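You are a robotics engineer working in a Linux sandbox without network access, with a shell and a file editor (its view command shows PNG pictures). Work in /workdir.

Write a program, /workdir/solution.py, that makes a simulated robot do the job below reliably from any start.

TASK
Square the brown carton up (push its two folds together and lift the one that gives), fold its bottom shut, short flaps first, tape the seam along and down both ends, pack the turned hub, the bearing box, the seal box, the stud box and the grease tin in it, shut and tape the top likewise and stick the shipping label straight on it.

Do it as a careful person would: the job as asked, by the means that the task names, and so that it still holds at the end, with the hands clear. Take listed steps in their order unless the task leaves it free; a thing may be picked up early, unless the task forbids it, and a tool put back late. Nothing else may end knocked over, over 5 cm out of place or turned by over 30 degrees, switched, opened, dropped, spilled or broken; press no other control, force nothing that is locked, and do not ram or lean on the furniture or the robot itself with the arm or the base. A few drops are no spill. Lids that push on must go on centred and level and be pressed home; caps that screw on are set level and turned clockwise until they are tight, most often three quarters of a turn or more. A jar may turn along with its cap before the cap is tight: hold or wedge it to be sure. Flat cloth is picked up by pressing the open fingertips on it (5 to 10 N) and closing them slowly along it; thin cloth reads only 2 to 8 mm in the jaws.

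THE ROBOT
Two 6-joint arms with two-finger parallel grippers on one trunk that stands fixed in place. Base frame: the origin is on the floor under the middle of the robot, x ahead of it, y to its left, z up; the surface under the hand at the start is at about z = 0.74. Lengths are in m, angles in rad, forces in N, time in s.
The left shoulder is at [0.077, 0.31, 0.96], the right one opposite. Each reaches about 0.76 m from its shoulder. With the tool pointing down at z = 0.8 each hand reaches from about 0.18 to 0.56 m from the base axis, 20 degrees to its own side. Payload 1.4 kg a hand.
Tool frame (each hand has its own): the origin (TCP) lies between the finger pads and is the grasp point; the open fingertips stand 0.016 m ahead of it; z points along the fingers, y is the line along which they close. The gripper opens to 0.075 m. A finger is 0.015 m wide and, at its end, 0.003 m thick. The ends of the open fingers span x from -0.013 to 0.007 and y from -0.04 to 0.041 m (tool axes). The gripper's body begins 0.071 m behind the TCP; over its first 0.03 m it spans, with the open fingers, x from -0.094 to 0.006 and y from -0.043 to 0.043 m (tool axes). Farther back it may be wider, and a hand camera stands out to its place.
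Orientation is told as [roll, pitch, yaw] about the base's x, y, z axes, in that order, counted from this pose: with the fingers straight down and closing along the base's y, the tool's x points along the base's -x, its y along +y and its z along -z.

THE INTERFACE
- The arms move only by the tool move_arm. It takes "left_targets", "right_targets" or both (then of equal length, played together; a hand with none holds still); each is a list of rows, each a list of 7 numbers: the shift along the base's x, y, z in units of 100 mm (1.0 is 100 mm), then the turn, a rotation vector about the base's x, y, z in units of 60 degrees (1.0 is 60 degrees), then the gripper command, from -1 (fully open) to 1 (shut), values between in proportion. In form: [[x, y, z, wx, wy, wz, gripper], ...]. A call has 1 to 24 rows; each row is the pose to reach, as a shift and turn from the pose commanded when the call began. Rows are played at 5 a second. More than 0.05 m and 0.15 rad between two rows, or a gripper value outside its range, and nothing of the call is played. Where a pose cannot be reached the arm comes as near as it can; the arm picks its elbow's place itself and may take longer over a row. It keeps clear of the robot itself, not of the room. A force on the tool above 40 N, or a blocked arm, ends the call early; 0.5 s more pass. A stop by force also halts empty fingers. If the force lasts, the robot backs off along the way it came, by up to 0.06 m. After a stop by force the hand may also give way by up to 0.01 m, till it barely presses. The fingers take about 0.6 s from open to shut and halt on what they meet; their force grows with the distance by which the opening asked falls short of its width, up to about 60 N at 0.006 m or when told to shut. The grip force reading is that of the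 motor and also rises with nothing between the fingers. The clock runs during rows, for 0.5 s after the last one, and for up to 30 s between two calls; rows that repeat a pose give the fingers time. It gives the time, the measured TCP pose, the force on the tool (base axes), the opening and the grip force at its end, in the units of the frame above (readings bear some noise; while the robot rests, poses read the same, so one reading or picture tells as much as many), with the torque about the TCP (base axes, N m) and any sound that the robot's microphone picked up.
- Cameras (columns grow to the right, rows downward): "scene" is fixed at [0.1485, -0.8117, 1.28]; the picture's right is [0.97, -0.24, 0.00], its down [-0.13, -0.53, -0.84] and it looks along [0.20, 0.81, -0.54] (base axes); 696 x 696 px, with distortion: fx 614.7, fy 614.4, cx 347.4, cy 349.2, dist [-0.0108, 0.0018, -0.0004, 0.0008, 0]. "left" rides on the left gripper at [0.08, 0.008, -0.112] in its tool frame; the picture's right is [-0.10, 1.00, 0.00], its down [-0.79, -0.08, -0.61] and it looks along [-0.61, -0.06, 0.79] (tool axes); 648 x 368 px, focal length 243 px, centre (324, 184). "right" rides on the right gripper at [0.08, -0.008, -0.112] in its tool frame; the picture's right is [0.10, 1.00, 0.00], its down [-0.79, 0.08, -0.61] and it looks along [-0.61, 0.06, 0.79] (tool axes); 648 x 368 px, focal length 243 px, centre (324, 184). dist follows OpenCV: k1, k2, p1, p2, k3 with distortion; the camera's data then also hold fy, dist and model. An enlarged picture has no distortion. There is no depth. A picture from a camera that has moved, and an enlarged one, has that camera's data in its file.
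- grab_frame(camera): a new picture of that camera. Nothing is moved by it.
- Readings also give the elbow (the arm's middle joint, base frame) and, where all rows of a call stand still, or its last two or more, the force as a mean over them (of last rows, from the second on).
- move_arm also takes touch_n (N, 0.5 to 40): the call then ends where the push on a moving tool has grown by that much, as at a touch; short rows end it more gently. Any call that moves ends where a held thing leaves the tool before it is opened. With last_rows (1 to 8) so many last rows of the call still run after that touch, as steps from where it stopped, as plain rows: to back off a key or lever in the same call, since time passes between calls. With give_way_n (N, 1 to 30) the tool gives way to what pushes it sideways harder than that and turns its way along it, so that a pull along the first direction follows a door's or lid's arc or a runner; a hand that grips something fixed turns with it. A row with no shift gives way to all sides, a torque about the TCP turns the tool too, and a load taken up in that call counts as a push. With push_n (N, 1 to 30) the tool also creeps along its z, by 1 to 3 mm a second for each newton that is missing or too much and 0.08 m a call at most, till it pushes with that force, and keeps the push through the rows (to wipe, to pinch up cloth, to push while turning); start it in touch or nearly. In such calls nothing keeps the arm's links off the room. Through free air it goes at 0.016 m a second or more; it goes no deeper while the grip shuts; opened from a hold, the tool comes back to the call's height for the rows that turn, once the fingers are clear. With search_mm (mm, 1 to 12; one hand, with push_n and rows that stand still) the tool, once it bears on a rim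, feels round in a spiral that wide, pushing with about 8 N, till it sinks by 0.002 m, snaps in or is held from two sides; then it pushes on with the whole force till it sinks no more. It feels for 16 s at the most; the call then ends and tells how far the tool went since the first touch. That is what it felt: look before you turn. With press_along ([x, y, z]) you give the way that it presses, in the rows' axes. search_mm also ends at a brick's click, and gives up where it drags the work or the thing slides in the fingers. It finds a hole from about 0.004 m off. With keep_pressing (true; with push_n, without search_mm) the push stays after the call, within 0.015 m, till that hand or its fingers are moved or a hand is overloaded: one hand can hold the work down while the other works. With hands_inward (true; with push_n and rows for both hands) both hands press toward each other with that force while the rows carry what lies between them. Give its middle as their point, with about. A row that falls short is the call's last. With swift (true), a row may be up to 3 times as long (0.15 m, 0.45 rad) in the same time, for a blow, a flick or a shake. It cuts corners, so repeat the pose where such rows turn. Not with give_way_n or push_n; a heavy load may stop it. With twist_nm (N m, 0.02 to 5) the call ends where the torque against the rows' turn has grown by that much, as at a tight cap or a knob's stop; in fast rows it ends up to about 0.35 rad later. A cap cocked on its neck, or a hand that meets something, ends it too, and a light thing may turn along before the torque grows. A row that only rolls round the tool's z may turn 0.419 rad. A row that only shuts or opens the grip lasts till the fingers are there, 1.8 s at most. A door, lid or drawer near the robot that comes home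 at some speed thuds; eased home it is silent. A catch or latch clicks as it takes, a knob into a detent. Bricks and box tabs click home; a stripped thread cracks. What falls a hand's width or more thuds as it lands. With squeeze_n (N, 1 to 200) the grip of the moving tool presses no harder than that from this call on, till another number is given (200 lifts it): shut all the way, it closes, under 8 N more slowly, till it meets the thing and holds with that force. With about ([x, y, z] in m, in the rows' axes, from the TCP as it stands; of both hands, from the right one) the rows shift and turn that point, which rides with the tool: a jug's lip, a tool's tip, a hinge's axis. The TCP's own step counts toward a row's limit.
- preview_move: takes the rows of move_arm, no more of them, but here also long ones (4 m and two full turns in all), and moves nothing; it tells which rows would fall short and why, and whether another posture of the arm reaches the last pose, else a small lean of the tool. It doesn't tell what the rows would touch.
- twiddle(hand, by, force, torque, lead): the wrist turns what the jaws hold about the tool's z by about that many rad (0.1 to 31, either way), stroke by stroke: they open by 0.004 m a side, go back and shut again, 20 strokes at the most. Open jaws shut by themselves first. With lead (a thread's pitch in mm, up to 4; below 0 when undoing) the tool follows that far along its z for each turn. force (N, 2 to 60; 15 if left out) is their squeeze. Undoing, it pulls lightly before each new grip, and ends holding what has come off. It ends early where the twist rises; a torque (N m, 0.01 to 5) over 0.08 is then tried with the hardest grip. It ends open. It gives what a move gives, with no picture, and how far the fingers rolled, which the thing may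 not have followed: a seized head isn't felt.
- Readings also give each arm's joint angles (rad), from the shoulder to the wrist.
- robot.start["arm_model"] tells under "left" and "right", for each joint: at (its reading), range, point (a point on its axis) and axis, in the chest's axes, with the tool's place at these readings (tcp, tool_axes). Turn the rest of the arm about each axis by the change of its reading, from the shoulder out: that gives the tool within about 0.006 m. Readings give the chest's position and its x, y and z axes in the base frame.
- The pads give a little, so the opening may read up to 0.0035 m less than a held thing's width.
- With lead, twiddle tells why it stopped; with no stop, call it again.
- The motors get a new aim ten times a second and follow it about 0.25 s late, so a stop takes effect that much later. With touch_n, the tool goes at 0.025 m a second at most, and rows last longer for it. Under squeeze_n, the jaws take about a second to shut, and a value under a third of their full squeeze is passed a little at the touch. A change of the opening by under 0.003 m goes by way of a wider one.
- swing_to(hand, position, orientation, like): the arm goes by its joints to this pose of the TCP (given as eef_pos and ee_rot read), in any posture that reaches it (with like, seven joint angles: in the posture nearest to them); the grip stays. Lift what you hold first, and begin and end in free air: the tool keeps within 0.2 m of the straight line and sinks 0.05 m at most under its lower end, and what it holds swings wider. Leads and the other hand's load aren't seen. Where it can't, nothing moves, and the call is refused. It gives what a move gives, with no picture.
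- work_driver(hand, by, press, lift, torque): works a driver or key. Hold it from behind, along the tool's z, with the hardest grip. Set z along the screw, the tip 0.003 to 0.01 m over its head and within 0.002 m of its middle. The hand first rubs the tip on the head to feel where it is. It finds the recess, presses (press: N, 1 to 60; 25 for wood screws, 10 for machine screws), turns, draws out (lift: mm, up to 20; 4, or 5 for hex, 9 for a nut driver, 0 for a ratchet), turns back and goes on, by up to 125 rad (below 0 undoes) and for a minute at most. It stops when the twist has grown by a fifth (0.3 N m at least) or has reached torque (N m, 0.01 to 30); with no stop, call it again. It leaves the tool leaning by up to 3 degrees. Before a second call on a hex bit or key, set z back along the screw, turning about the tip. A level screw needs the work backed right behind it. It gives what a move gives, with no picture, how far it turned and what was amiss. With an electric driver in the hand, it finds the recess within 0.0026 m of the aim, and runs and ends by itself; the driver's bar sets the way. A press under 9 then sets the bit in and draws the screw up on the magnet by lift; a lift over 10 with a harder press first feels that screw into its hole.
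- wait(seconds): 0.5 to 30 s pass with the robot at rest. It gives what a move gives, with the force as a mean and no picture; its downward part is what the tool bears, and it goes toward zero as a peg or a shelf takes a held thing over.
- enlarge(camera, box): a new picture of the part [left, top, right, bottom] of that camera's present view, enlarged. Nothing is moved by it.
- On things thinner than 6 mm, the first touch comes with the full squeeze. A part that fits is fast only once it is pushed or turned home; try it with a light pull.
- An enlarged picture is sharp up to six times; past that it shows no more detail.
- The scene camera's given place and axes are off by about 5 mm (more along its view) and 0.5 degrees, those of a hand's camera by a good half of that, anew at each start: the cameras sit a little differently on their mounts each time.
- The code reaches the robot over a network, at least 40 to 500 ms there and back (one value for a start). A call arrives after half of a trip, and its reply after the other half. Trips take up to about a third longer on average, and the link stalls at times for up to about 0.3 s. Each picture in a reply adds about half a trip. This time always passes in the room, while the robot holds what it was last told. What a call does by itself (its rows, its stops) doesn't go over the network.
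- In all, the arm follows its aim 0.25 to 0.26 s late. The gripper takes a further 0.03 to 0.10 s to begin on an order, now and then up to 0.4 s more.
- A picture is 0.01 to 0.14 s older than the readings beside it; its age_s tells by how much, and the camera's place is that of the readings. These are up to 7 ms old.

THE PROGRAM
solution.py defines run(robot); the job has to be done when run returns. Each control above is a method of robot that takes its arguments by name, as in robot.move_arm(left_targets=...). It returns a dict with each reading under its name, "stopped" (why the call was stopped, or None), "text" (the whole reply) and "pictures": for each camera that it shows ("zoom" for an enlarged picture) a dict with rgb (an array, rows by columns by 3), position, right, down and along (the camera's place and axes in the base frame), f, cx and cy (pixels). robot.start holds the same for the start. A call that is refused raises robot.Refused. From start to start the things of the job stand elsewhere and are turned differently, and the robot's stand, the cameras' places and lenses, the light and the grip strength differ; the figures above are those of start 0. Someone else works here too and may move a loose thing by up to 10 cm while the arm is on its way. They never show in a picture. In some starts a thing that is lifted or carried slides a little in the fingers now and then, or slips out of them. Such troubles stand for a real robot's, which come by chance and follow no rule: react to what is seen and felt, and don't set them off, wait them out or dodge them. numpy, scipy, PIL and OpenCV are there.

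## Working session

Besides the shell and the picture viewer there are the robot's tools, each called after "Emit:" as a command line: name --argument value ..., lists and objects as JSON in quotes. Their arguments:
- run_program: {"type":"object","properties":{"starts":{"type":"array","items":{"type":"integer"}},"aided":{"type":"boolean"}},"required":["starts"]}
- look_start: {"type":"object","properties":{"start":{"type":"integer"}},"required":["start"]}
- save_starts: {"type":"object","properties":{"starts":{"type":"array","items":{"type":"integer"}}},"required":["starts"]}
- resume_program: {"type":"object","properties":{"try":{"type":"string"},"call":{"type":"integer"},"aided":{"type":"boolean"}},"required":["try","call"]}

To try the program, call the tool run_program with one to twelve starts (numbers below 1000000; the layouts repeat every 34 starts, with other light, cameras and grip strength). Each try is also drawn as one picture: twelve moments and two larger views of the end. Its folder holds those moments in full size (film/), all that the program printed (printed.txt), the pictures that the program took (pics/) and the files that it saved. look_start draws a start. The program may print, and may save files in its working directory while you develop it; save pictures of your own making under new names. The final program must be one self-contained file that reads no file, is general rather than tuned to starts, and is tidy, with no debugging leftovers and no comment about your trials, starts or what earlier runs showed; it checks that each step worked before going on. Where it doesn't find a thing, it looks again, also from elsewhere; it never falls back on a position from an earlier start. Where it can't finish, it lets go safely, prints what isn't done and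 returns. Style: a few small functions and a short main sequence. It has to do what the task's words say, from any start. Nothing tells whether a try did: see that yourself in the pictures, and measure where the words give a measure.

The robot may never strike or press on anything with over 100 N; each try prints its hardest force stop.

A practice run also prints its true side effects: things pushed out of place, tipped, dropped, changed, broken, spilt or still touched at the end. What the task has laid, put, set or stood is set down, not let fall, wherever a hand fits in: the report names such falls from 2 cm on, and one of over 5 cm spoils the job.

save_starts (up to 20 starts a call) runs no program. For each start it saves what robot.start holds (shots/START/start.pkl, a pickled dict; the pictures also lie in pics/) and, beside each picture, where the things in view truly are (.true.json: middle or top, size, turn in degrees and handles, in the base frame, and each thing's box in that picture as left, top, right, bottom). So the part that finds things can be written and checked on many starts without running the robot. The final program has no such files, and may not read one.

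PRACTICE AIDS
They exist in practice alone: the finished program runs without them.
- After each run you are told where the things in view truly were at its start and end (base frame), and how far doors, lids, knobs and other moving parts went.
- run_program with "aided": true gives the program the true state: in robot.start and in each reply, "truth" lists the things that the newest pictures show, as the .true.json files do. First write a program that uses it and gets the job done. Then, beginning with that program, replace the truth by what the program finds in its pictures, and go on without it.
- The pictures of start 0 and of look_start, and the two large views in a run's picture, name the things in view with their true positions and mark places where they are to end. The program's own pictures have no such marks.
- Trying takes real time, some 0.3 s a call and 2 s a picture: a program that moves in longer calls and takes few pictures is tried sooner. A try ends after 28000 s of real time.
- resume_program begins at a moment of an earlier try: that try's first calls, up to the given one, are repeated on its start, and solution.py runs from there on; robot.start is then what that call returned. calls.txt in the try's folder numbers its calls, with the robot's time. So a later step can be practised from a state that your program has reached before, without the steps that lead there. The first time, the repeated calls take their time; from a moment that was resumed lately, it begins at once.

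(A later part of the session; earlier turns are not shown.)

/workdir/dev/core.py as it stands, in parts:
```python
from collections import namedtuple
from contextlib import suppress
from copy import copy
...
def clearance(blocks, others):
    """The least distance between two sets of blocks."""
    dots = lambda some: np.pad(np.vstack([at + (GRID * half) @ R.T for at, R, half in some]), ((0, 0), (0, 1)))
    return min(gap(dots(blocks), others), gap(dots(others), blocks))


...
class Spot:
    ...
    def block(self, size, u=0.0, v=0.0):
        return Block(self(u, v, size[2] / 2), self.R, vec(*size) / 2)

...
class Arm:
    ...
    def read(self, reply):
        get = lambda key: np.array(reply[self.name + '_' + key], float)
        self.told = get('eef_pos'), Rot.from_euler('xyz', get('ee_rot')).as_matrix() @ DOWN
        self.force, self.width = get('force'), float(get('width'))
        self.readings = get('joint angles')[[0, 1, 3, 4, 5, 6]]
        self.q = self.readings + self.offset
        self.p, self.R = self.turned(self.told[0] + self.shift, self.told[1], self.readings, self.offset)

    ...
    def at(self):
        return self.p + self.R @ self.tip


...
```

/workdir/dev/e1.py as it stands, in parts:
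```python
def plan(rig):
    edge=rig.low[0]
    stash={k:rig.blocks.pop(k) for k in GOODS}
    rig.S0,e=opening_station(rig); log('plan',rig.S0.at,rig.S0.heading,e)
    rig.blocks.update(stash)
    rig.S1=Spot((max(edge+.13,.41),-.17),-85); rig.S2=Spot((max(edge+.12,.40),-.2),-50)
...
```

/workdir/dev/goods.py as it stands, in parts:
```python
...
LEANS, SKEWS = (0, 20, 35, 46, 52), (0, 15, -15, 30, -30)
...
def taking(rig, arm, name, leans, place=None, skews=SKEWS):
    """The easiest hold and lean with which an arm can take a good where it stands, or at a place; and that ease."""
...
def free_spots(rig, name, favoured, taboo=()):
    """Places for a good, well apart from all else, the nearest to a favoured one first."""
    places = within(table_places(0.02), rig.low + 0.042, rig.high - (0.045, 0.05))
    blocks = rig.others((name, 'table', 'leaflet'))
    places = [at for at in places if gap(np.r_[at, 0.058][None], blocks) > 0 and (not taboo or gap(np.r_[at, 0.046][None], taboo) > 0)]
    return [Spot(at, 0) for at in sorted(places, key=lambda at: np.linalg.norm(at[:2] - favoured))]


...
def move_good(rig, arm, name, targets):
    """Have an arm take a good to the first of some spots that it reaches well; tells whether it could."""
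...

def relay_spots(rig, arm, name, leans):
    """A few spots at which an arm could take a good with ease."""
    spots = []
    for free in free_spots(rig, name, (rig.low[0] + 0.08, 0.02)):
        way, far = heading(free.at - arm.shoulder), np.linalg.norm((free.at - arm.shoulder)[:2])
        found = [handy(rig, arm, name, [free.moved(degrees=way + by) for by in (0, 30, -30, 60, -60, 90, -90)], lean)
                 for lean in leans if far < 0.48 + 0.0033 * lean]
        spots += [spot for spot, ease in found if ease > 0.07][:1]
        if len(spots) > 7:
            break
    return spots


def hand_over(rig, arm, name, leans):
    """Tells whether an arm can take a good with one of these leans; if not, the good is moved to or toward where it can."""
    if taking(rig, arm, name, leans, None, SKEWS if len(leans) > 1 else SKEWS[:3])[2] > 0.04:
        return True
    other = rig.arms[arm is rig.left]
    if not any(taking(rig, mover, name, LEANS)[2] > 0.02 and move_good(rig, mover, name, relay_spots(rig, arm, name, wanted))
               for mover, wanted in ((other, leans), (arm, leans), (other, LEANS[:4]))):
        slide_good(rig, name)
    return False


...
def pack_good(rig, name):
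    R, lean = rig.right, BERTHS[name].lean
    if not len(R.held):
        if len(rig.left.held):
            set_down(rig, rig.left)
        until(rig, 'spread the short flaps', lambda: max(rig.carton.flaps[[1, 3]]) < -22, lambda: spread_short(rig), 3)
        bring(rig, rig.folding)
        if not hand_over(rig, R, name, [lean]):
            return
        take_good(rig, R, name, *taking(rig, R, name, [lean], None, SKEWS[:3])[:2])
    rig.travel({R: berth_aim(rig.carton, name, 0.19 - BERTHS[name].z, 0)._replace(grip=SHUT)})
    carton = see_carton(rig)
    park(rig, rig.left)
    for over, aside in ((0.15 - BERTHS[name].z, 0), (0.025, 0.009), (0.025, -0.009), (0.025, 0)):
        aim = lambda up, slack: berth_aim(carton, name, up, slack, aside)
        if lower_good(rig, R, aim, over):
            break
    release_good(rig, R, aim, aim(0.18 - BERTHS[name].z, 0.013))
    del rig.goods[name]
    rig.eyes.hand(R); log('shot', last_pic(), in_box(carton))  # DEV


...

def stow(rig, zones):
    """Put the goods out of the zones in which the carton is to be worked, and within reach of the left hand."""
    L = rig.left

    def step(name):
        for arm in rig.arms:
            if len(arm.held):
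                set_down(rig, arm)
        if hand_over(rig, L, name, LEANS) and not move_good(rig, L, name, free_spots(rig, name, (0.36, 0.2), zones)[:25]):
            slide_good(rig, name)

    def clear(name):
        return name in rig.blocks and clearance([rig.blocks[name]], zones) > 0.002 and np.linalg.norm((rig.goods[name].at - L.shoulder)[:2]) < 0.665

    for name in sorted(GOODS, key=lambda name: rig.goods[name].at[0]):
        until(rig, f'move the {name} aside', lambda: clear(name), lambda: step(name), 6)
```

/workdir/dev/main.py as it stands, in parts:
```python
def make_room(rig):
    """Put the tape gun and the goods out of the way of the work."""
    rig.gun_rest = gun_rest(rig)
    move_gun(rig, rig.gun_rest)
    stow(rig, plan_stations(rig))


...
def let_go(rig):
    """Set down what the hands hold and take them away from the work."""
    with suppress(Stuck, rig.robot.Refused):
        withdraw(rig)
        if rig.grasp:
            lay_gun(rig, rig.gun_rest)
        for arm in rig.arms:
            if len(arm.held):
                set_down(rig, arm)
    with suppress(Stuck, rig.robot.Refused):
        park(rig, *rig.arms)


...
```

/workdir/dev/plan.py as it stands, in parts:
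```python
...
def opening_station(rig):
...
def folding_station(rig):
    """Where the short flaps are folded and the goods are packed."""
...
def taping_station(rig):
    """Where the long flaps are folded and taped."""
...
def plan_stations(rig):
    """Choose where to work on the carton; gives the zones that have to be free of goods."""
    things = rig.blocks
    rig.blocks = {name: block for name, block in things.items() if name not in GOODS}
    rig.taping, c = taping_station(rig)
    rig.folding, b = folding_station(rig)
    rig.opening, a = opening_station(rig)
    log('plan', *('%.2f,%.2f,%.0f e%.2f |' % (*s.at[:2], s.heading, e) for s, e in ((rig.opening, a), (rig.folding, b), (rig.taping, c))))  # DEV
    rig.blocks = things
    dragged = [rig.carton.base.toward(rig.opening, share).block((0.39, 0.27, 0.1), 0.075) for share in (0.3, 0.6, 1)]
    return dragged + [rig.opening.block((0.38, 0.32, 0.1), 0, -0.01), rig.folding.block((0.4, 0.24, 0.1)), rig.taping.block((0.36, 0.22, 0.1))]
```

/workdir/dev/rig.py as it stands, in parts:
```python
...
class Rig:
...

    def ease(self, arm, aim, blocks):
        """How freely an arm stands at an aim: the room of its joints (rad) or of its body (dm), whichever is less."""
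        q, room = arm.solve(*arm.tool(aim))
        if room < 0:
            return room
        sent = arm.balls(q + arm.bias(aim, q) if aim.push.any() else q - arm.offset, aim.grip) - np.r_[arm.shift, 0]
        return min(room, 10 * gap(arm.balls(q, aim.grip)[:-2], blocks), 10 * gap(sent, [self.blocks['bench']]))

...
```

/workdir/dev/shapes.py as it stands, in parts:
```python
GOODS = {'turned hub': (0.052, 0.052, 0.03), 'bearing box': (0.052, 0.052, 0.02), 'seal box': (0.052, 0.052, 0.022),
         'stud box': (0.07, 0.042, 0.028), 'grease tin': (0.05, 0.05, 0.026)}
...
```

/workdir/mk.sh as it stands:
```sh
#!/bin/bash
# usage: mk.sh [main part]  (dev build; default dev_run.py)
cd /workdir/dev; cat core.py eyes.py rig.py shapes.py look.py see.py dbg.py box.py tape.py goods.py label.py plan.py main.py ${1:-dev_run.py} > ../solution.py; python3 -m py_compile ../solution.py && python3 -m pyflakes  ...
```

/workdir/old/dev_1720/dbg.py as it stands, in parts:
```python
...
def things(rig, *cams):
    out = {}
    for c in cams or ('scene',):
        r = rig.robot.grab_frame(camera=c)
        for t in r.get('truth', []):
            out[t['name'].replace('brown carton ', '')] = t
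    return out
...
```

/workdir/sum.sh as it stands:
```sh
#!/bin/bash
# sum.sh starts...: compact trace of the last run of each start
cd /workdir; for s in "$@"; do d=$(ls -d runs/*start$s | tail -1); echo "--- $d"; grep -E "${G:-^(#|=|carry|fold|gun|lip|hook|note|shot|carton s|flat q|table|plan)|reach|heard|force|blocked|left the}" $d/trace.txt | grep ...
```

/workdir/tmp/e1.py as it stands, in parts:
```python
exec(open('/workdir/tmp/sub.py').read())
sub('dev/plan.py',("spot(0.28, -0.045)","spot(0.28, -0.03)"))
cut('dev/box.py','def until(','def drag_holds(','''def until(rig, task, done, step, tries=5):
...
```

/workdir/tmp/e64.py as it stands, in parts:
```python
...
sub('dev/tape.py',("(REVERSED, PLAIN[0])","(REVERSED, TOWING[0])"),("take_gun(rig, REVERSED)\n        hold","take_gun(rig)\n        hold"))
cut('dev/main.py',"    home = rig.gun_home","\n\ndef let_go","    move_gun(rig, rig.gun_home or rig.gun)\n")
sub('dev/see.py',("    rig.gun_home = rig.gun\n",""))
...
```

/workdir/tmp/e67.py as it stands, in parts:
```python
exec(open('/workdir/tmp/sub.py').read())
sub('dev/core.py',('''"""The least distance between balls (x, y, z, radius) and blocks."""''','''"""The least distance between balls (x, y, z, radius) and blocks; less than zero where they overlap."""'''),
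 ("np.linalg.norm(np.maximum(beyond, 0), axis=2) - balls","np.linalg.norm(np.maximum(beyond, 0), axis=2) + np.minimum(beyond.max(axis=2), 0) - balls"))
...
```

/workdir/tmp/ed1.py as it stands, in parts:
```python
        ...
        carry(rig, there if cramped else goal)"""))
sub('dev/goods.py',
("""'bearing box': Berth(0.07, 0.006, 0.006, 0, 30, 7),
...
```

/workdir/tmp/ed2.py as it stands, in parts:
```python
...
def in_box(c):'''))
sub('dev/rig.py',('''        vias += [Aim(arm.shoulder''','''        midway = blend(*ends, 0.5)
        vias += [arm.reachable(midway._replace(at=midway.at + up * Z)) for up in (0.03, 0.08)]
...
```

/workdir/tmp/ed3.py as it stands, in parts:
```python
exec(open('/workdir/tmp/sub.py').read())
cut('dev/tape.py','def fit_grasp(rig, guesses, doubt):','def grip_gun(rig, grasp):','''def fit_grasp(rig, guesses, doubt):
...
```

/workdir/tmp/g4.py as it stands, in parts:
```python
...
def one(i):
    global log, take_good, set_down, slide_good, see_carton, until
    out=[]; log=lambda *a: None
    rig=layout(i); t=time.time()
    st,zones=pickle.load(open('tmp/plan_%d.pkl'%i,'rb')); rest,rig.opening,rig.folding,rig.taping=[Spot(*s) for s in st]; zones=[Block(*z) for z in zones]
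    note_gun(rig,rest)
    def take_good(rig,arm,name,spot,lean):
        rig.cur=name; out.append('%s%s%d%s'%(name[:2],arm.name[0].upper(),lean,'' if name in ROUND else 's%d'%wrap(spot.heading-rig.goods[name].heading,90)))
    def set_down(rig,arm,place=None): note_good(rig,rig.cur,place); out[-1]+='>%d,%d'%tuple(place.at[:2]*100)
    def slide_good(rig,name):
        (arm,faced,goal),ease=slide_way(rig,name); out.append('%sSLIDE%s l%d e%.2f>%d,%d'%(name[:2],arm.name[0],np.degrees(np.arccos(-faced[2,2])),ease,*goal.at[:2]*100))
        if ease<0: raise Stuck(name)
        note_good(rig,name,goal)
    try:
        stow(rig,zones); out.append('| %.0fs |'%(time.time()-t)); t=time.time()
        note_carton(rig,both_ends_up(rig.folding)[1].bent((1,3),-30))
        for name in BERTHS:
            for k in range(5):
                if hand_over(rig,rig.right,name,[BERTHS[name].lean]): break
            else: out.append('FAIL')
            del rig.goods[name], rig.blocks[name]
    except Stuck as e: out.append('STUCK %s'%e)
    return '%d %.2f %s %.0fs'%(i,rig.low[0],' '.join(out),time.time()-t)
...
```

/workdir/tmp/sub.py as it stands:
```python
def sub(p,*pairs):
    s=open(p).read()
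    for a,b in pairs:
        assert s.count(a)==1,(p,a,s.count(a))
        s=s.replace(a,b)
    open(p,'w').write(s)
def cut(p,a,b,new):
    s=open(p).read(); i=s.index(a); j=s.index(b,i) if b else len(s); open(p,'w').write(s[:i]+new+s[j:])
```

```bash
cd /workdir; export OMP_NUM_THREADS=1; time timeout 570 python3 tmp/g4.py > tmp/g4.txt 2>&1; cat tmp/g4.txt
```

```text
0 0.22 tuL0>37,18 | 0s | tuL0>35,4 stL0s0>29,4 grL0>29,4 0s
1 0.22 stL0s0>37,22 | 0s | stL0s0>29,2 grL0>29,2 0s
2 0.37 beL20s0>43,28 stSLIDEl l24 e0.07>52,7 stL0s0>41,10 | 1s | tuL35>41,2 tuR35>41,-37 beL35s0>41,2 seL35s0>41,2 grR35>41,-37 3s
3 0.32 grL0>37,18 tuL0>37,8 stL52s0>53,28 | 0s | beL0s0>39,6 seL35s0>39,4 stL35s0>37,4 grL0>37,4 1s
4 0.27 beL0s0>35,20 tuL20>41,12 stSLIDEr l25 e0.02>61,-15 stR46s-30>37,-3 stL0s0>45,22 | 2s | tuL0>41,0 stL0s0>35,2 grL35>35,2 1s
5 0.32 beL0s0>37,24 seL0s0>47,26 stL20s0>57,22 | 0s | beL0s0>39,6 seL0s0>39,6 stL35s0>37,4 grL0>37,4 1s
6 0.32 stL0s0>37,22 tuL0>45,28 beR20s0>39,2 beL0s0>55,22 | 0s | tuL0>41,4 tuR46>37,-37 beL0s0>47,8 stL0s0>37,4 grL0>37,4 2s
7 0.27 beL0s0>39,12 stL0s0>43,28 | 0s | tuL0>34,4 stL0s0>34,4 grL0>35,4 0s
8 0.32 tuL0>37,16 grL20>49,22 | 0s | tuL0>37,4 seL20s0>37,4 stL0s0>37,4 grL0>37,4 1s
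9 0.22 beL0s0>27,20 | 0s | tuL0>27,2 seL0s0>27,4 stL0s0>27,2 0s
10 0.32 grL0>37,20 tuL35>37,10 beL20s0>47,24 | 0s | beL0s0>39,6 seL35s0>39,4 stL0s0>37,4 grL0>37,4 1s
11 0.22 beL0s0>27,12 | 0s | tuL0>29,2 stL35s0>29,4 grL0>29,2 0s
12 0.27 tuL0>41,26 beL0s0>31,12 stL35s0>51,20 | 0s | tuL0>31,2 beL0s0>34,4 stL0s0>34,4 grL0>35,4 0s
13 0.22 beL0s0>27,20 | 0s | tuL0>29,2 seL0s0>41,6 stL0s0>29,2 grL0>29,2 1s
14 0.22 beL0s0>39,16 stL20s0>43,26 | 0s | tuL0>29,2 stL20s0>29,4 grL0>29,2 0s
15 0.32 stL0s0>51,32 beL0s0>51,14 | 0s | tuL0>37,4 beL0s0>39,6 seL0s0>39,6 stL0s0>37,4 grL0>37,4 1s
16 0.22 stL0s0>35,12 | 0s | seL20s0>31,4 grL0>29,2 1s
17 0.36 beL0s0>41,20 stL20s0>41,10 | 0s | tuL52>51,6 tuR35>41,-37 beR35s0>41,-37 seL0s0>51,12 seR35s0>41,-37 grL0>43,4 4s
18 0.32 beL20s0>37,24 seL35s0>45,18 | 0s | tuR20>49,-37 beR46s0>49,-37 seL0s0>37,18 stR35s-15>39,-39 grL0>37,4 2s
19 0.22 stL35s15>35,20 tuL46>35,12 | 0s | stL0s0>27,2 grL0>27,2 0s
20 0.32 beL0s0>37,14 grL0>37,28 stL35s-30>47,12 | 0s | tuL35>39,2 seL0s0>39,4 stL0s0>39,2 grL0>39,2 1s
21 0.22 beL0s0>35,26 tuL0>43,32 | 0s | tuL0>27,2 beL0s0>27,2 stL0s0>29,2 grL0>29,2 0s
22 0.32 beL0s0>37,20 stL20s0>47,20 tuL0>49,12 | 0s | tuL0>39,0 stL0s0>39,2 grL46>39,2 1s
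23 0.27 beL0s0>31,14 | 0s | tuL0>35,4 stL0s0>34,4 grL0>35,4 0s
24 0.32 beL20s0>37,20 stL35s30>39,-1 stL0s0>43,28 | 1s | tuL0>39,-1 stL0s0>39,2 grL0>39,2 0s
25 0.27 grL0>35,26 stL0s0>45,16 | 0s | tuL0>34,4 beL35s0>34,4 stL0s0>34,4 grL0>34,4 1s
26 0.27 | 0s | tuL0>39,6 seL0s0>34,4 stL35s0>34,4 grL0>35,4 1s
27 0.27 beL0s0>37,22 seL0s0>34,10 tuL0>47,24 | 0s | tuL0>45,6 tuR20>31,-37 seL0s0>34,4 stL0s0>34,4 grL0>35,4 2s
28 0.32 stSLIDEl l24 e0.07>48,5 stL20s0>37,16 beR46s15>43,0 beL0s0>37,34 | 1s | tuR46>37,-37 beL20s0>47,6 seL20s0>47,6 stR35s0>39,-39 2s
29 0.32 stL35s0>59,26 | 0s | tuR35>37,-37 seL0s0>39,6 stL35s0>37,4 grL0>37,4 1s
30 0.32 | 0s | tuL0>37,18 tuR35>37,-37 seL0s0>39,6 stL0s0>37,4 grL0>37,4 2s
31 0.27 tuR35>31,16 | 0s | seL0s0>34,4 stL0s0>34,4 grL0>35,4 0s
32 0.27 seL0s0>39,28 | 0s | tuL20>35,4 seL0s0>34,4 stL0s0>34,4 grL0>35,4 1s
33 0.27 beL0s0>31,20 | 0s | tuL0>34,4 stL0s0>34,4 grL0>35,4 0s
real	0m20.517s
user	0m39.919s
sys	0m0.186s
```

```bash
cd /workdir; G='^(=====|note|plan|move|# (tur|bea|sea|stu|gre))|leant|left the|reach|blocked|force' V='^note [0-9]+ [0-9]+ r|^note tape \[' W=150 P=0 T=28 ./sum.sh 190; ls runs | tail -14
```

```text
--- runs/064_start190
move left seal box 0 0.1
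# seal box 0.454,0.215,12 err 3,-3,0
# seal box 0.380,0.117,50 err 1,-3,-2
# seal box 0.381,0.118,52 err 2,-2,-0
move left stud box 52 -0.64
move right stud box 52 0.05
# stud box 0.383,0.277,5 err 1,-3,3
note pack the stud box the stud box is not in the hand
R t1288 at 402,239,860 e -78,642,-163 d 2,-13,51 F 1,2,1 w0.0 c644/54  right row 2 (row 2: the arm would meet the other arm; short by 0.007 m and 0.0 
R t1290 at 405,234,857 e -18,694,-176 d 0,-15,57 F 2,5,0 w0.0 c689/61  right row 1 (row 1: the arm would meet the other arm; short by 0.023 m and 0.03
R t1292 at 414,224,854 e -9,684,-178 d 0,-14,56 F 1,1,-1 w0.0 c681/60  right row 1 (row 1: the arm would meet the other arm; short by 0.014 m and 0.01
note move the carton right hand out of reach, approached as far as the arm can
R t1295 at 403,217,864 e 17,7,-85 d 0,0,0 F 1,2,-1 w0.0 c71/3  right row 3 (row 3: the arm would meet the other arm; short by 0.011 m and 0.0 rad)
R t1300 at 403,216,862 e -24,521,-59 d -2,-32,-4 F 1,1,1 w0.0 c514/37  right row 1 (row 1: the arm would meet the other arm; short by 0.027 m and 0.03
R t1302 at 403,215,862 e 13,697,-174 d -1,-14,60 F 0,0,0 w0.0 c691/63  right row 1 (row 1: the arm would meet the other arm; short by 0.027 m and 0.03
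R t1304 at 403,215,861 e 13,697,-175 d -1,-14,60 F 0,0,0 w0.0 c691/63  right row 1 (row 1: the arm would meet the other arm; short by 0.028 m and 0.03
note move the carton right hand out of reach, approached as far as the arm can
R t1307 at 403,215,861 e 26,15,-96 d 0,0,0 F 0,1,0 w0.0 c85/4  right row 2 (row 2: the arm would meet the other arm; short by 0.015 m and 0.0 rad)
R t1311 at 403,215,860 e -24,520,-61 d -2,-32,-4 F 0,1,0 w0.0 c514/37  right row 1 (row 1: the arm would meet the other arm; short by 0.026 m and 0.01
R t1313 at 403,215,860 e 13,696,-175 d -2,-14,60 F 0,0,0 w0.0 c691/63  right row 1 (row 1: the arm would meet the other arm; short by 0.028 m and 0.03
R t1315 at 403,215,860 e 13,696,-175 d -2,-14,60 F 0,0,0 w0.0 c691/63  right row 1 (row 1: the arm would meet the other arm; short by 0.027 m and 0.03
note move the carton right hand out of reach, approached as far as the arm can
R t1318 at 403,215,860 e 27,14,-96 d 0,0,0 F 1,1,0 w0.0 c85/4  right row 2 (row 2: the arm would meet the other arm; short by 0.015 m and 0.0 rad)
note FAIL pack Stuck('could not move the carton') [('until', 1221), ('<lambda>', 1964), ('pack_good', 1951), ('bring', 1407), ('until', 1226)]
R t1324 at 402,212,858 e 25,12,-98 d 0,0,0 F 2,5,0 w0.0 c86/3  right row 2 (row 2: the arm would meet the other arm; short by 0.011 m and 0.0 rad)
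R t1326 at 402,212,860 e 42,572,-160 d 5,-29,30 F 3,3,-1 w75.0 c577/45  right row 1 (row 1: the arm would meet the other arm; short by 0.027 m and 0.0
R t1328 at 403,212,859 e 43,712,-181 d -3,-15,64 F 0,0,0 w75.0 c706/67  right row 1 (row 1: the arm would meet the other arm; short by 0.026 m and 0.0
R t1330 at 403,212,859 e 43,712,-181 d -3,-15,64 F 0,0,0 w75.0 c706/67  right row 1 (row 1: the arm would meet the other arm; short by 0.026 m and 0.0
063_start160
063_start164
064_start171
064_start175
064_start179
064_start181
064_start183
064_start184
064_start185
064_start186
064_start188
064_start189
064_start190
064_start193
```

```bash
cd /workdir; export OMP_NUM_THREADS=1; python3 - <<'E'
exec(open('/workdir/tmp/sub.py').read())
sub('dev/goods.py',('''    other = rig.arms[arm is rig.left]
    if not any(taking(rig, mover, name, LEANS)[2] > 0.02 and move_good(rig, mover, name, relay_spots(rig, arm, name, wanted))
               for mover, wanted in ((other, leans), (arm, leans), (other, LEANS[:4]))):
        slide_good(rig, name)
''','''    other = rig.arms[arm is rig.left]
    brings = lambda mover, wanted: taking(rig, mover, name, LEANS)[2] > 0.02 and move_good(rig, mover, name, relay_spots(rig, arm, name, wanted))
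    if not (brings(other, leans) or arm is rig.right and clear_relay(rig, name, leans) or brings(arm, leans) or brings(other, LEANS[:4])):
        slide_good(rig, name)
'''),('''def hand_over(rig''','''def clear_relay(rig, name, leans):
    """Move other goods off the place where the left hand would put one for the right; tells whether there were any."""
    with rig.ignoring(GOODS):
        spots = [spot for spot in relay_spots(rig, rig.right, name, leans) if spot.at[1] > rig.carton.spot.at[1]]
    zones = [spot.block((0.13, 0.13, 0.1)) for spot in spots[:1]]
    crowd = [each for each in rig.goods if each != name and zones and clearance([rig.blocks[each]], zones) < 0]
    stow(rig, crowd, zones)
    return bool(crowd)


def hand_over(rig'''),('def stow(rig, zones):\n    """Put the goods out of the zones in which the carton is to be worked, and','def stow(rig, names, zones):\n    """Put goods out of some zones, and'),
('sorted(GOODS, key=','sorted(names, key='))
sub('dev/plan.py',('''    things = rig.blocks
    rig.blocks = {name: block for name, block in things.items() if name not in GOODS}
    rig.taping, c = taping_station(rig)
    rig.folding, b = folding_station(rig)
    rig.opening, a = opening_station(rig)
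''','''    with rig.ignoring(GOODS):
        rig.taping, c = taping_station(rig)
        rig.folding, b = folding_station(rig)
        rig.opening, a = opening_station(rig)
'''),('''    rig.blocks = things
''',''))
sub('dev/main.py',('stow(rig, plan','stow(rig, GOODS, plan'))
sub('dev/rig.py',('''    def ease(self''','''    @contextmanager
    def ignoring(self, names):
        known, self.blocks = self.blocks, {name: block for name, block in self.blocks.items() if name not in names}
        yield
        self.blocks = known

    def ease(self'''))
sub('dev/core.py',('import suppress','import contextmanager, suppress'))
sub('tmp/g4.py',('stow(rig,zones)','stow(rig,GOODS,zones)'))
E
python3 tmp/g4.py > tmp/g4b.txt 2>&1; diff <(sed 's/[0-9]*s\( \|$\)//g' tmp/g4.txt) <(sed 's/[0-9]*s\( \|$\)//g' tmp/g4b.txt) | grep '^>' ; ./mk.sh
```

```text
> 6 0.32 stL0s0>37,22 tuL0>45,28 beR20s0>39,2 beL0s0>55,22 | | seL0s0>51,8 tuL0>37,4 beL0s0>39,6 stL0s0>37,4 grL0>37,4 
> 17 0.36 beL0s0>41,20 stL20s0>41,10 | | tuL52>51,6 tuR35>41,-37 stL0s0>41,30 beL0s0>43,6 seL0s0>43,6 stL0s0>43,6 stR20s0>41,-39 grL0>43,4 
> 18 0.32 beL20s0>37,24 seL35s0>45,18 | | grL0>53,24 tuL0>37,4 beL0s0>39,6 seL0s0>39,6 stL35s-15>37,4 grL0>37,4 
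> 26 0.27 | | beL20s0>53,2 tuL0>35,4 beL20s0>35,4 seL0s0>34,4 stL35s0>34,4 grL0>35,4 
> 27 0.27 beL0s0>37,22 seL0s0>34,10 tuL0>47,24 | | seL0s0>49,10 tuL0>35,4 stL0s0>34,4 grL0>35,4 
> 28 0.32 stSLIDEl l24 e0.07>48,5 stL20s0>37,16 beR46s15>43,0 beL0s0>37,34 | | grL0>51,24 tuL20>37,4 beL0s0>39,6 seL0s0>39,6 stL0s0>37,4 grL0>37,4 
> 29 0.32 stL35s0>59,26 | | beSLIDEl l24 e-0.05>34,12 STUCK bearing box 
> 30 0.32 | | beL0s0>37,18 tuL0>37,4 seL0s0>39,6 stL0s0>37,4 grL0>37,4 
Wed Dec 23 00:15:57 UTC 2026
```

```bash
cd /workdir; export OMP_NUM_THREADS=1; python3 - <<'E'
exec(open('/workdir/tmp/sub.py').read())
sub('dev/goods.py',('''    stow(rig, crowd, zones)
    return bool(crowd)
''','''    return any(put_aside(rig, each, zones) for each in crowd)
'''),('''    """Move other goods off the place where the left hand would put one for the right; tells whether there were any."""''','''    """Move another good off the place where the left hand would put one for the right; tells whether it could."""'''),
('def stow(rig, names, zones):\n    """Put goods out of some zones, and','def stow(rig, zones):\n    """Put the goods out of the zones in which the carton is to be worked, and'),
('sorted(names, key=','sorted(GOODS, key='),
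('not move_good(rig, L, name, free_spots(rig, name, (0.36, 0.2), zones)[:25]):','not put_aside(rig, name, zones):'),
('''def relay_spots(rig''','''def put_aside(rig, name, zones):
    return move_good(rig, rig.left, name, free_spots(rig, name, (0.36, 0.2), zones)[:25])


def relay_spots(rig'''),
('''    if not len(R.held):
        if len(rig.left.held):
            set_down(rig, rig.left)
''','''    for arm in rig.arms:
        if len(arm.held) and (arm, lean) != (R, rig.carried[2]):
            set_down(rig, arm)
    if not len(R.held):
'''))
sub('dev/main.py',('stow(rig, GOODS, plan','stow(rig, plan'))
sub('tmp/g4.py',('stow(rig,GOODS,zones)','stow(rig,zones)'))
E
python3 tmp/g4.py > tmp/g4b.txt 2>&1; diff <(sed 's/[0-9]*s\( \|$\)//g' tmp/g4.txt) <(sed 's/[0-9]*s\( \|$\)//g' tmp/g4b.txt) | grep '^>' ; ./mk.sh; mkdir -p old/dev_0020; cp dev/*.py old/dev_0020/
```

```text
> 6 0.32 stL0s0>37,22 tuL0>45,28 beR20s0>39,2 beL0s0>55,22 | | seL0s0>51,8 tuL0>37,4 beL0s0>39,6 stL0s0>37,4 grL0>37,4 
> 17 0.36 beL0s0>41,20 stL20s0>41,10 | | tuL52>51,6 tuR35>41,-37 stL0s0>41,30 beL0s0>43,6 seL0s0>43,6 stL0s0>43,6 stR20s0>41,-39 grL0>43,4 
> 18 0.32 beL20s0>37,24 seL35s0>45,18 | | grL0>53,24 tuL0>37,4 beL0s0>39,6 seL0s0>39,6 stL35s-15>37,4 grL0>37,4 
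> 26 0.27 | | beL20s0>53,2 tuL0>35,4 beL20s0>35,4 seL0s0>34,4 stL35s0>34,4 grL0>35,4 
> 27 0.27 beL0s0>37,22 seL0s0>34,10 tuL0>47,24 | | seL0s0>49,10 tuL0>35,4 stL0s0>34,4 grL0>35,4 
> 28 0.32 stSLIDEl l24 e0.07>48,5 stL20s0>37,16 beR46s15>43,0 beL0s0>37,34 | | grL0>51,24 tuL20>37,4 beL0s0>39,6 seL0s0>39,6 stL0s0>37,4 grL0>37,4 
> 30 0.32 | | beL0s0>37,18 tuL0>37,4 seL0s0>39,6 stL0s0>37,4 grL0>37,4 
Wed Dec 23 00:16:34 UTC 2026
```

Emit:
run_program --starts '[204,211,212,229]' --aided true

```text
start 204: the program ran to its end; ended at 1310 s after 917 calls; force stops 0; side effects: none; picture: runs/065_start204/film.png
truly, at the start (base frame, m): brown carton middle [0.311, -0.149, 0.742], turned -84.0 degrees; turned hub middle [0.426, 0.008, 0.755], turned 162.0 degrees; brown carton inside top [0.272, -0.153, 0.818], turned -84.0 degrees; bearing box middle [0.262, 0.051, 0.75], turned 85.0 degrees; seal box middle [0.43, 0.104, 0.751], turned -66.0 degrees; stud box middle [0.301, 0.24, 0.754], turned -14.0 degrees; grease tin middle [0.476, 0.254, 0.753], turned 0.0 degrees; shipping label middle [0.532, 0.104, 0.815], turned -76.0 degrees; brown carton left wall middle [0.308, -0.119, 0.748], turned to 2.0 degrees (shut 90.0, open 0.0); brown carton left bottom flap middle [0.229, -0.128, 0.748], turned to 0.0 degrees (shut 90.0, open 0.0); brown carton front bottom flap middle [0.228, -0.158, 0.742], turned to 0.0 degrees (shut 90.0, open 0.0); brown carton left top flap middle [0.388, -0.111, 0.748], turned to 0.0 degrees (shut 90.0, open 0.0); brown carton front top flap middle [0.395, -0.141, 0.742], turned to 0.0 degrees (shut 90.0, open 0.0); brown carton back wall middle [0.327, -0.298, 0.751], turned to 178.0 degrees (shut 90.0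, open 0.0); brown carton back bottom flap middle [0.243, -0.307, 0.751], turned to 0.0 degrees (shut 90.0, open 0.0); brown carton back top flap middle [0.41, -0.29, 0.751], turned to 0.0 degrees (shut 90.0, open 0.0)
truly, at the end (base frame, m): brown carton middle [0.445, -0.169, 0.787], turned -39.0 degrees; grease tin middle [0.421, -0.21, 0.787], turned -101.0 degrees; shipping label middle [0.532, 0.104, 0.815], turned -76.0 degrees; brown carton back top flap middle [0.368, -0.272, 0.861], turned to 42.3 degrees (shut 90.0, open 0.0); brown carton right top flap middle [0.452, -0.274, 0.831], turned to 87.6 degrees (shut 90.0, open 0.0); brown carton back wall middle [0.352, -0.292, 0.787], turned to 91.4 degrees (shut 90.0, open 0.0); brown carton front top flap middle [0.426, -0.193, 0.856], turned to 53.2 degrees (shut 90.0, open 0.0); brown carton left top flap middle [0.346, -0.187, 0.83], turned to 88.2 degrees (shut 90.0, open 0.0); brown carton right wall middle [0.482, -0.297, 0.787], turned to 88.6 degrees (shut 90.0, open 0.0); brown carton back bottom flap middle [0.376, -0.262, 0.742], turned to 90.0 degrees (shut 90.0, open 0.0); brown carton left wall middle [0.315, -0.164, 0.787], turned to 88.6 degrees (shut 90.0, open 0.0); brown carton left bottom flap middle [0.346, -0.187, 0.745], turned to 89.7 degrees (shut 90.0, open 0.0); brown carton front bottom flap middle [0.421, -0.199, 0.742], turned to 90.0 degrees (shut 90.0, open 0.0); carton leaflet middle [0.655, -0.192, 0.873], turned -90.0 degrees; label feeder middle [0.564, 0.112, 0.777], turned -76.0 degrees; red tape gun middle [0.322, -0.725, 0.769], turned 22.0 degrees
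truly, parts that move: brown carton left wall turns from 90 (shut) to 0 (open) degrees: 2 at the start, 2 to 92.4 on the way, 88.6 at the end; brown carton left bottom flap turns from 90 (shut) to 0 (open) degrees: 0 at the start, -0.3 to 151.1 on the way, 89.7 at the end; brown carton front bottom flap turns from 90 (shut) to 0 (open) degrees: 0 at the start, -0.8 to 90.3 on the way, 90 at the end; brown carton left top flap turns from 90 (shut) to 0 (open) degrees: 0 at the start, -78.4 to 141.2 on the way, 88.2 at the end; brown carton front top flap turns from 90 (shut) to 0 (open) degrees: 0 at the start, -0.6 to 90.3 on the way, 53.2 at the end; brown carton back wall turns from 90 (shut) to 0 (open) degrees: 178 at the start, 45 to 178 on the way, 91.4 at the end; brown carton back bottom flap turns from 90 (shut) to 0 (open) degrees: 0 at the start, -1.1 to 90.3 on the way, 90 at the end; brown carton back top flap turns from 90 (shut) to 0 (open) degrees: 0 at the start, -1.3 to 90.3 on the way, 42.3 at the end
FAIL tape2 Stuck('could not move the carton')

start 211: the program ran to its end; ended at 803 s after 481 calls; force stops 0; side effects: kit gun on the floor; picture: runs/065_start211/film.png
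truly, at the start (base frame, m): brown carton middle [0.45, -0.125, 0.742], turned -90.0 degrees; turned hub middle [0.49, 0.199, 0.755], turned 74.0 degrees; brown carton inside top [0.41, -0.125, 0.818], turned -90.0 degrees; bearing box middle [0.346, 0.024, 0.75], turned 169.0 degrees; seal box middle [0.321, 0.172, 0.751], turned 34.0 degrees; stud box middle [0.478, 0.04, 0.754], turned -144.0 degrees; grease tin middle [0.338, 0.253, 0.753], turned -25.0 degrees; shipping label middle [0.568, 0.11, 0.815], turned -90.0 degrees; brown carton left bottom flap middle [0.37, -0.095, 0.748], turned to 0.0 degrees (shut 90.0, open 0.0); brown carton front bottom flap middle [0.366, -0.125, 0.742], turned to 0.0 degrees (shut 90.0, open 0.0); brown carton back bottom flap middle [0.366, -0.275, 0.751], turned to 0.0 degrees (shut 90.0, open 0.0); brown carton left wall middle [0.45, -0.095, 0.748], turned to 2.0 degrees (shut 90.0, open 0.0); brown carton right bottom flap middle [0.37, -0.305, 0.744], turned to -0.0 degrees (shut 90.0, open 0.0); brown carton back wall middle [0.45, -0.275, 0.751], turned to 178.0 degrees (shut 90.0, open 0.0); brown carton right wall middle [0.45, -0.305, 0.744], turned to 2.0 degrees (shut 90.0, open 0.0); brown carton left top flap middle [0.53, -0.095, 0.748], turned to 0.0 degrees (shut 90.0, open 0.0)
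truly, at the end (base frame, m): brown carton middle [0.411, -0.248, 0.861], turned -40.0 degrees; turned hub middle [0.49, 0.199, 0.755], turned 74.0 degrees; brown carton inside top [0.46, -0.189, 0.901], turned -40.0 degrees; bearing box middle [0.399, 0.117, 0.75], turned -90.0 degrees; seal box middle [0.321, 0.172, 0.751], turned 34.0 degrees; stud box middle [0.44, 0.275, 0.754], turned 0.0 degrees; grease tin middle [0.338, 0.253, 0.753], turned -25.0 degrees; shipping label middle [0.568, 0.11, 0.815], turned -90.0 degrees; brown carton front bottom flap middle [0.435, -0.219, 0.907], turned to 90.3 degrees (shut 90.0, open 0.0); brown carton right bottom flap middle [0.516, -0.234, 0.903], turned to 90.3 degrees (shut 90.0, open 0.0); brown carton left bottom flap middle [0.408, -0.148, 0.902], turned to 91.9 degrees (shut 90.0, open 0.0); brown carton back bottom flap middle [0.489, -0.163, 0.907], turned to 90.3 degrees (shut 90.0, open 0.0); brown carton right wall middle [0.544, -0.259, 0.861], turned to 87.4 degrees (shut 90.0, open 0.0); brown carton front top flap middle [0.411, -0.247, 0.778], turned to 1.2 degrees (shut 90.0, open 0.0); brown carton left wall middle [0.38, -0.123, 0.861], turned to 87.4 degrees (shut 90.0, open 0.0); brown carton back wall middle [0.514, -0.134, 0.861], turned to 92.6 degrees (shut 90.0, open 0.0)
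truly, parts that move: brown carton left bottom flap turns from 90 (shut) to 0 (open) degrees: 0 at the start, 0 to 152.8 on the way, 91.9 at the end; brown carton front bottom flap turns from 90 (shut) to 0 (open) degrees: 0 at the start, -0.2 to 90.4 on the way, 90.3 at the end; brown carton back bottom flap turns from 90 (shut) to 0 (open) degrees: 0 at the start, -1.2 to 90.4 on the way, 90.3 at the end; brown carton left wall turns from 90 (shut) to 0 (open) degrees: 2 at the start, 2 to 92.4 on the way, 87.4 at the end; brown carton right bottom flap turns from 90 (shut) to 0 (open) degrees: -0 at the start, -0 to 148.8 on the way, 90.3 at the end; brown carton back wall turns from 90 (shut) to 0 (open) degrees: 178 at the start, 45 to 178 on the way, 92.6 at the end; brown carton right wall turns from 90 (shut) to 0 (open) degrees: 2 at the start, 2 to 135 on the way, 87.4 at the end; brown carton left top flap turns from 90 (shut) to 0 (open) degrees: 0 at the start, 0 to 0 on the way, 0 at the end
FAIL tape Stuck('the tape gun is not to be seen')

start 212: the program ran to its end; ended at 764 s after 462 calls; force stops 0; side effects: none; picture: runs/065_start212/film.png
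truly, at the start (base frame, m): brown carton middle [0.517, -0.201, 0.742], turned -115.0 degrees; turned hub middle [0.406, -0.018, 0.755], turned 75.0 degrees; brown carton inside top [0.481, -0.185, 0.818], turned -115.0 degrees; bearing box middle [0.495, 0.118, 0.75], turned -169.0 degrees; seal box middle [0.595, 0.198, 0.751], turned 178.0 degrees; stud box middle [0.39, 0.242, 0.754], turned -1.0 degrees; grease tin middle [0.508, 0.02, 0.753], turned -170.0 degrees; shipping label middle [0.608, 0.015, 0.815], turned -68.0 degrees; brown carton front bottom flap middle [0.44, -0.166, 0.742], turned to 0.0 degrees (shut 90.0, open 0.0); brown carton left bottom flap middle [0.457, -0.141, 0.748], turned to 0.0 degrees (shut 90.0, open 0.0); brown carton back bottom flap middle [0.378, -0.303, 0.751], turned to 0.0 degrees (shut 90.0, open 0.0); brown carton left wall middle [0.529, -0.174, 0.748], turned to 2.0 degrees (shut 90.0, open 0.0); brown carton right bottom flap middle [0.369, -0.332, 0.744], turned to -0.0 degrees (shut 90.0, open 0.0); brown carton back wall middle [0.454, -0.338, 0.751], turned to 178.0 degrees (shut 90.0, open 0.0); brown carton right wall middle [0.442, -0.365, 0.744], turned to 2.0 degrees (shut 90.0, open 0.0); brown carton left top flap middle [0.602, -0.207, 0.748], turned to 0.0 degrees (shut 90.0, open 0.0)
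truly, at the end (base frame, m): brown carton middle [0.387, -0.263, 0.861], turned -43.0 degrees; turned hub middle [0.377, 0.158, 0.755], turned 73.0 degrees; bearing box middle [0.495, 0.118, 0.75], turned -169.0 degrees; seal box middle [0.595, 0.198, 0.751], turned 178.0 degrees; stud box middle [0.39, 0.242, 0.754], turned -1.0 degrees; grease tin middle [0.502, 0.218, 0.753], turned -20.0 degrees; shipping label middle [0.608, 0.015, 0.815], turned -68.0 degrees; brown carton front bottom flap middle [0.407, -0.241, 0.93], turned to 53.3 degrees (shut 90.0, open 0.0); brown carton right bottom flap middle [0.493, -0.255, 0.903], turned to 90.1 degrees (shut 90.0, open 0.0); brown carton back bottom flap middle [0.475, -0.178, 0.93], turned to 53.2 degrees (shut 90.0, open 0.0); brown carton right wall middle [0.52, -0.282, 0.861], turned to 87.4 degrees (shut 90.0, open 0.0); brown carton back wall middle [0.496, -0.155, 0.861], turned to 92.6 degrees (shut 90.0, open 0.0); brown carton left wall middle [0.363, -0.137, 0.861], turned to 87.4 degrees (shut 90.0, open 0.0)
truly, parts that move: brown carton front bottom flap turns from 90 (shut) to 0 (open) degrees: 0 at the start, -0.1 to 90.3 on the way, 53.3 at the end; brown carton left bottom flap turns from 90 (shut) to 0 (open) degrees: 0 at the start, 0 to 152.3 on the way, 91.3 at the end; brown carton back bottom flap turns from 90 (shut) to 0 (open) degrees: 0 at the start, 0 to 90.3 on the way, 53.2 at the end; brown carton left wall turns from 90 (shut) to 0 (open) degrees: 2 at the start, 2 to 100 on the way, 87.4 at the end; brown carton right bottom flap turns from 90 (shut) to 0 (open) degrees: -0 at the start, -0 to 147.7 on the way, 90.1 at the end; brown carton back wall turns from 90 (shut)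 to 0 (open) degrees: 178 at the start, 45 to 178 on the way, 92.6 at the end; brown carton right wall turns from 90 (shut) to 0 (open) degrees: 2 at the start, 2 to 135 on the way, 87.4 at the end; brown carton left top flap turns from 90 (shut) to 0 (open) degrees: 0 at the start, 0 to 0 on the way, 0 at the end
FAIL tape Stuck('could not move the tape gun')

start 229: the program ran to its end; ended at 1340 s after 951 calls; force stops 0; side effects: none; picture: runs/065_start229/film.png
truly, at the start (base frame, m): brown carton middle [0.458, -0.148, 0.742], turned -90.0 degrees; turned hub middle [0.463, 0.252, 0.755], turned 162.0 degrees; brown carton inside top [0.418, -0.148, 0.818], turned -90.0 degrees; bearing box middle [0.614, 0.219, 0.75], turned 138.0 degrees; seal box middle [0.363, 0.161, 0.751], turned 166.0 degrees; stud box middle [0.463, 0.052, 0.754], turned -57.0 degrees; grease tin middle [0.339, 0.003, 0.753], turned -130.0 degrees; shipping label middle [0.604, 0.104, 0.815], turned -95.0 degrees; brown carton left bottom flap middle [0.377, -0.118, 0.748], turned to 0.0 degrees (shut 90.0, open 0.0); brown carton front bottom flap middle [0.374, -0.149, 0.742], turned to 0.0 degrees (shut 90.0, open 0.0); brown carton left wall middle [0.457, -0.118, 0.748], turned to 2.0 degrees (shut 90.0, open 0.0); brown carton back bottom flap middle [0.375, -0.299, 0.751], turned to 0.0 degrees (shut 90.0, open 0.0); brown carton right bottom flap middle [0.379, -0.329, 0.744], turned to -0.0 degrees (shut 90.0, open 0.0); brown carton back wall middle [0.459, -0.298, 0.751], turned to 178.0 degrees (shut 90.0, open 0.0); brown carton left top flap middle [0.537, -0.117, 0.748], turned to 0.0 degrees (shut 90.0, open 0.0); brown carton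 right wall middle [0.459, -0.328, 0.744], turned to 2.0 degrees (shut 90.0, open 0.0)
truly, at the end (base frame, m): brown carton middle [0.505, -0.113, 0.787], turned -40.0 degrees; shipping label middle [0.478, -0.143, 0.835], turned -130.0 degrees; brown carton back top flap middle [0.434, -0.204, 0.833], turned to 90.0 degrees (shut 90.0, open 0.0); brown carton back wall middle [0.41, -0.233, 0.787], turned to 91.5 degrees (shut 90.0, open 0.0); brown carton right top flap middle [0.51, -0.217, 0.829], turned to 90.0 degrees (shut 90.0, open 0.0); brown carton left top flap middle [0.405, -0.128, 0.829], turned to 90.0 degrees (shut 90.0, open 0.0); brown carton front top flap middle [0.481, -0.142, 0.833], turned to 90.3 degrees (shut 90.0, open 0.0); brown carton right wall middle [0.54, -0.241, 0.787], turned to 88.5 degrees (shut 90.0, open 0.0); brown carton left wall middle [0.375, -0.104, 0.787], turned to 88.5 degrees (shut 90.0, open 0.0); red tape gun middle [0.488, -0.56, 0.769], turned -10.0 degrees
truly, parts that move: brown carton left bottom flap turns from 90 (shut) to 0 (open) degrees: 0 at the start, 0 to 152.3 on the way, 89.7 at the end; brown carton front bottom flap turns from 90 (shut) to 0 (open) degrees: 0 at the start, -1.3 to 90.4 on the way, 90 at the end; brown carton left wall turns from 90 (shut) to 0 (open) degrees: 2 at the start, 2 to 92.4 on the way, 88.5 at the end; brown carton back bottom flap turns from 90 (shut) to 0 (open) degrees: 0 at the start, 0 to 90.3 on the way, 90 at the end; brown carton right bottom flap turns from 90 (shut) to 0 (open) degrees: -0 at the start, -0 to 148.8 on the way, 89.7 at the end; brown carton back wall turns from 90 (shut) to 0 (open) degrees: 178 at the start, 45 to 178 on the way, 91.5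 at the end; brown carton left top flap turns from 90 (shut) to 0 (open) degrees: 0 at the start, -77.4 to 141.2 on the way, 90 at the end; brown carton right wall turns from 90 (shut) to 0 (open) degrees: 2 at the start, 2 to 135 on the way, 88.5 at the end
```

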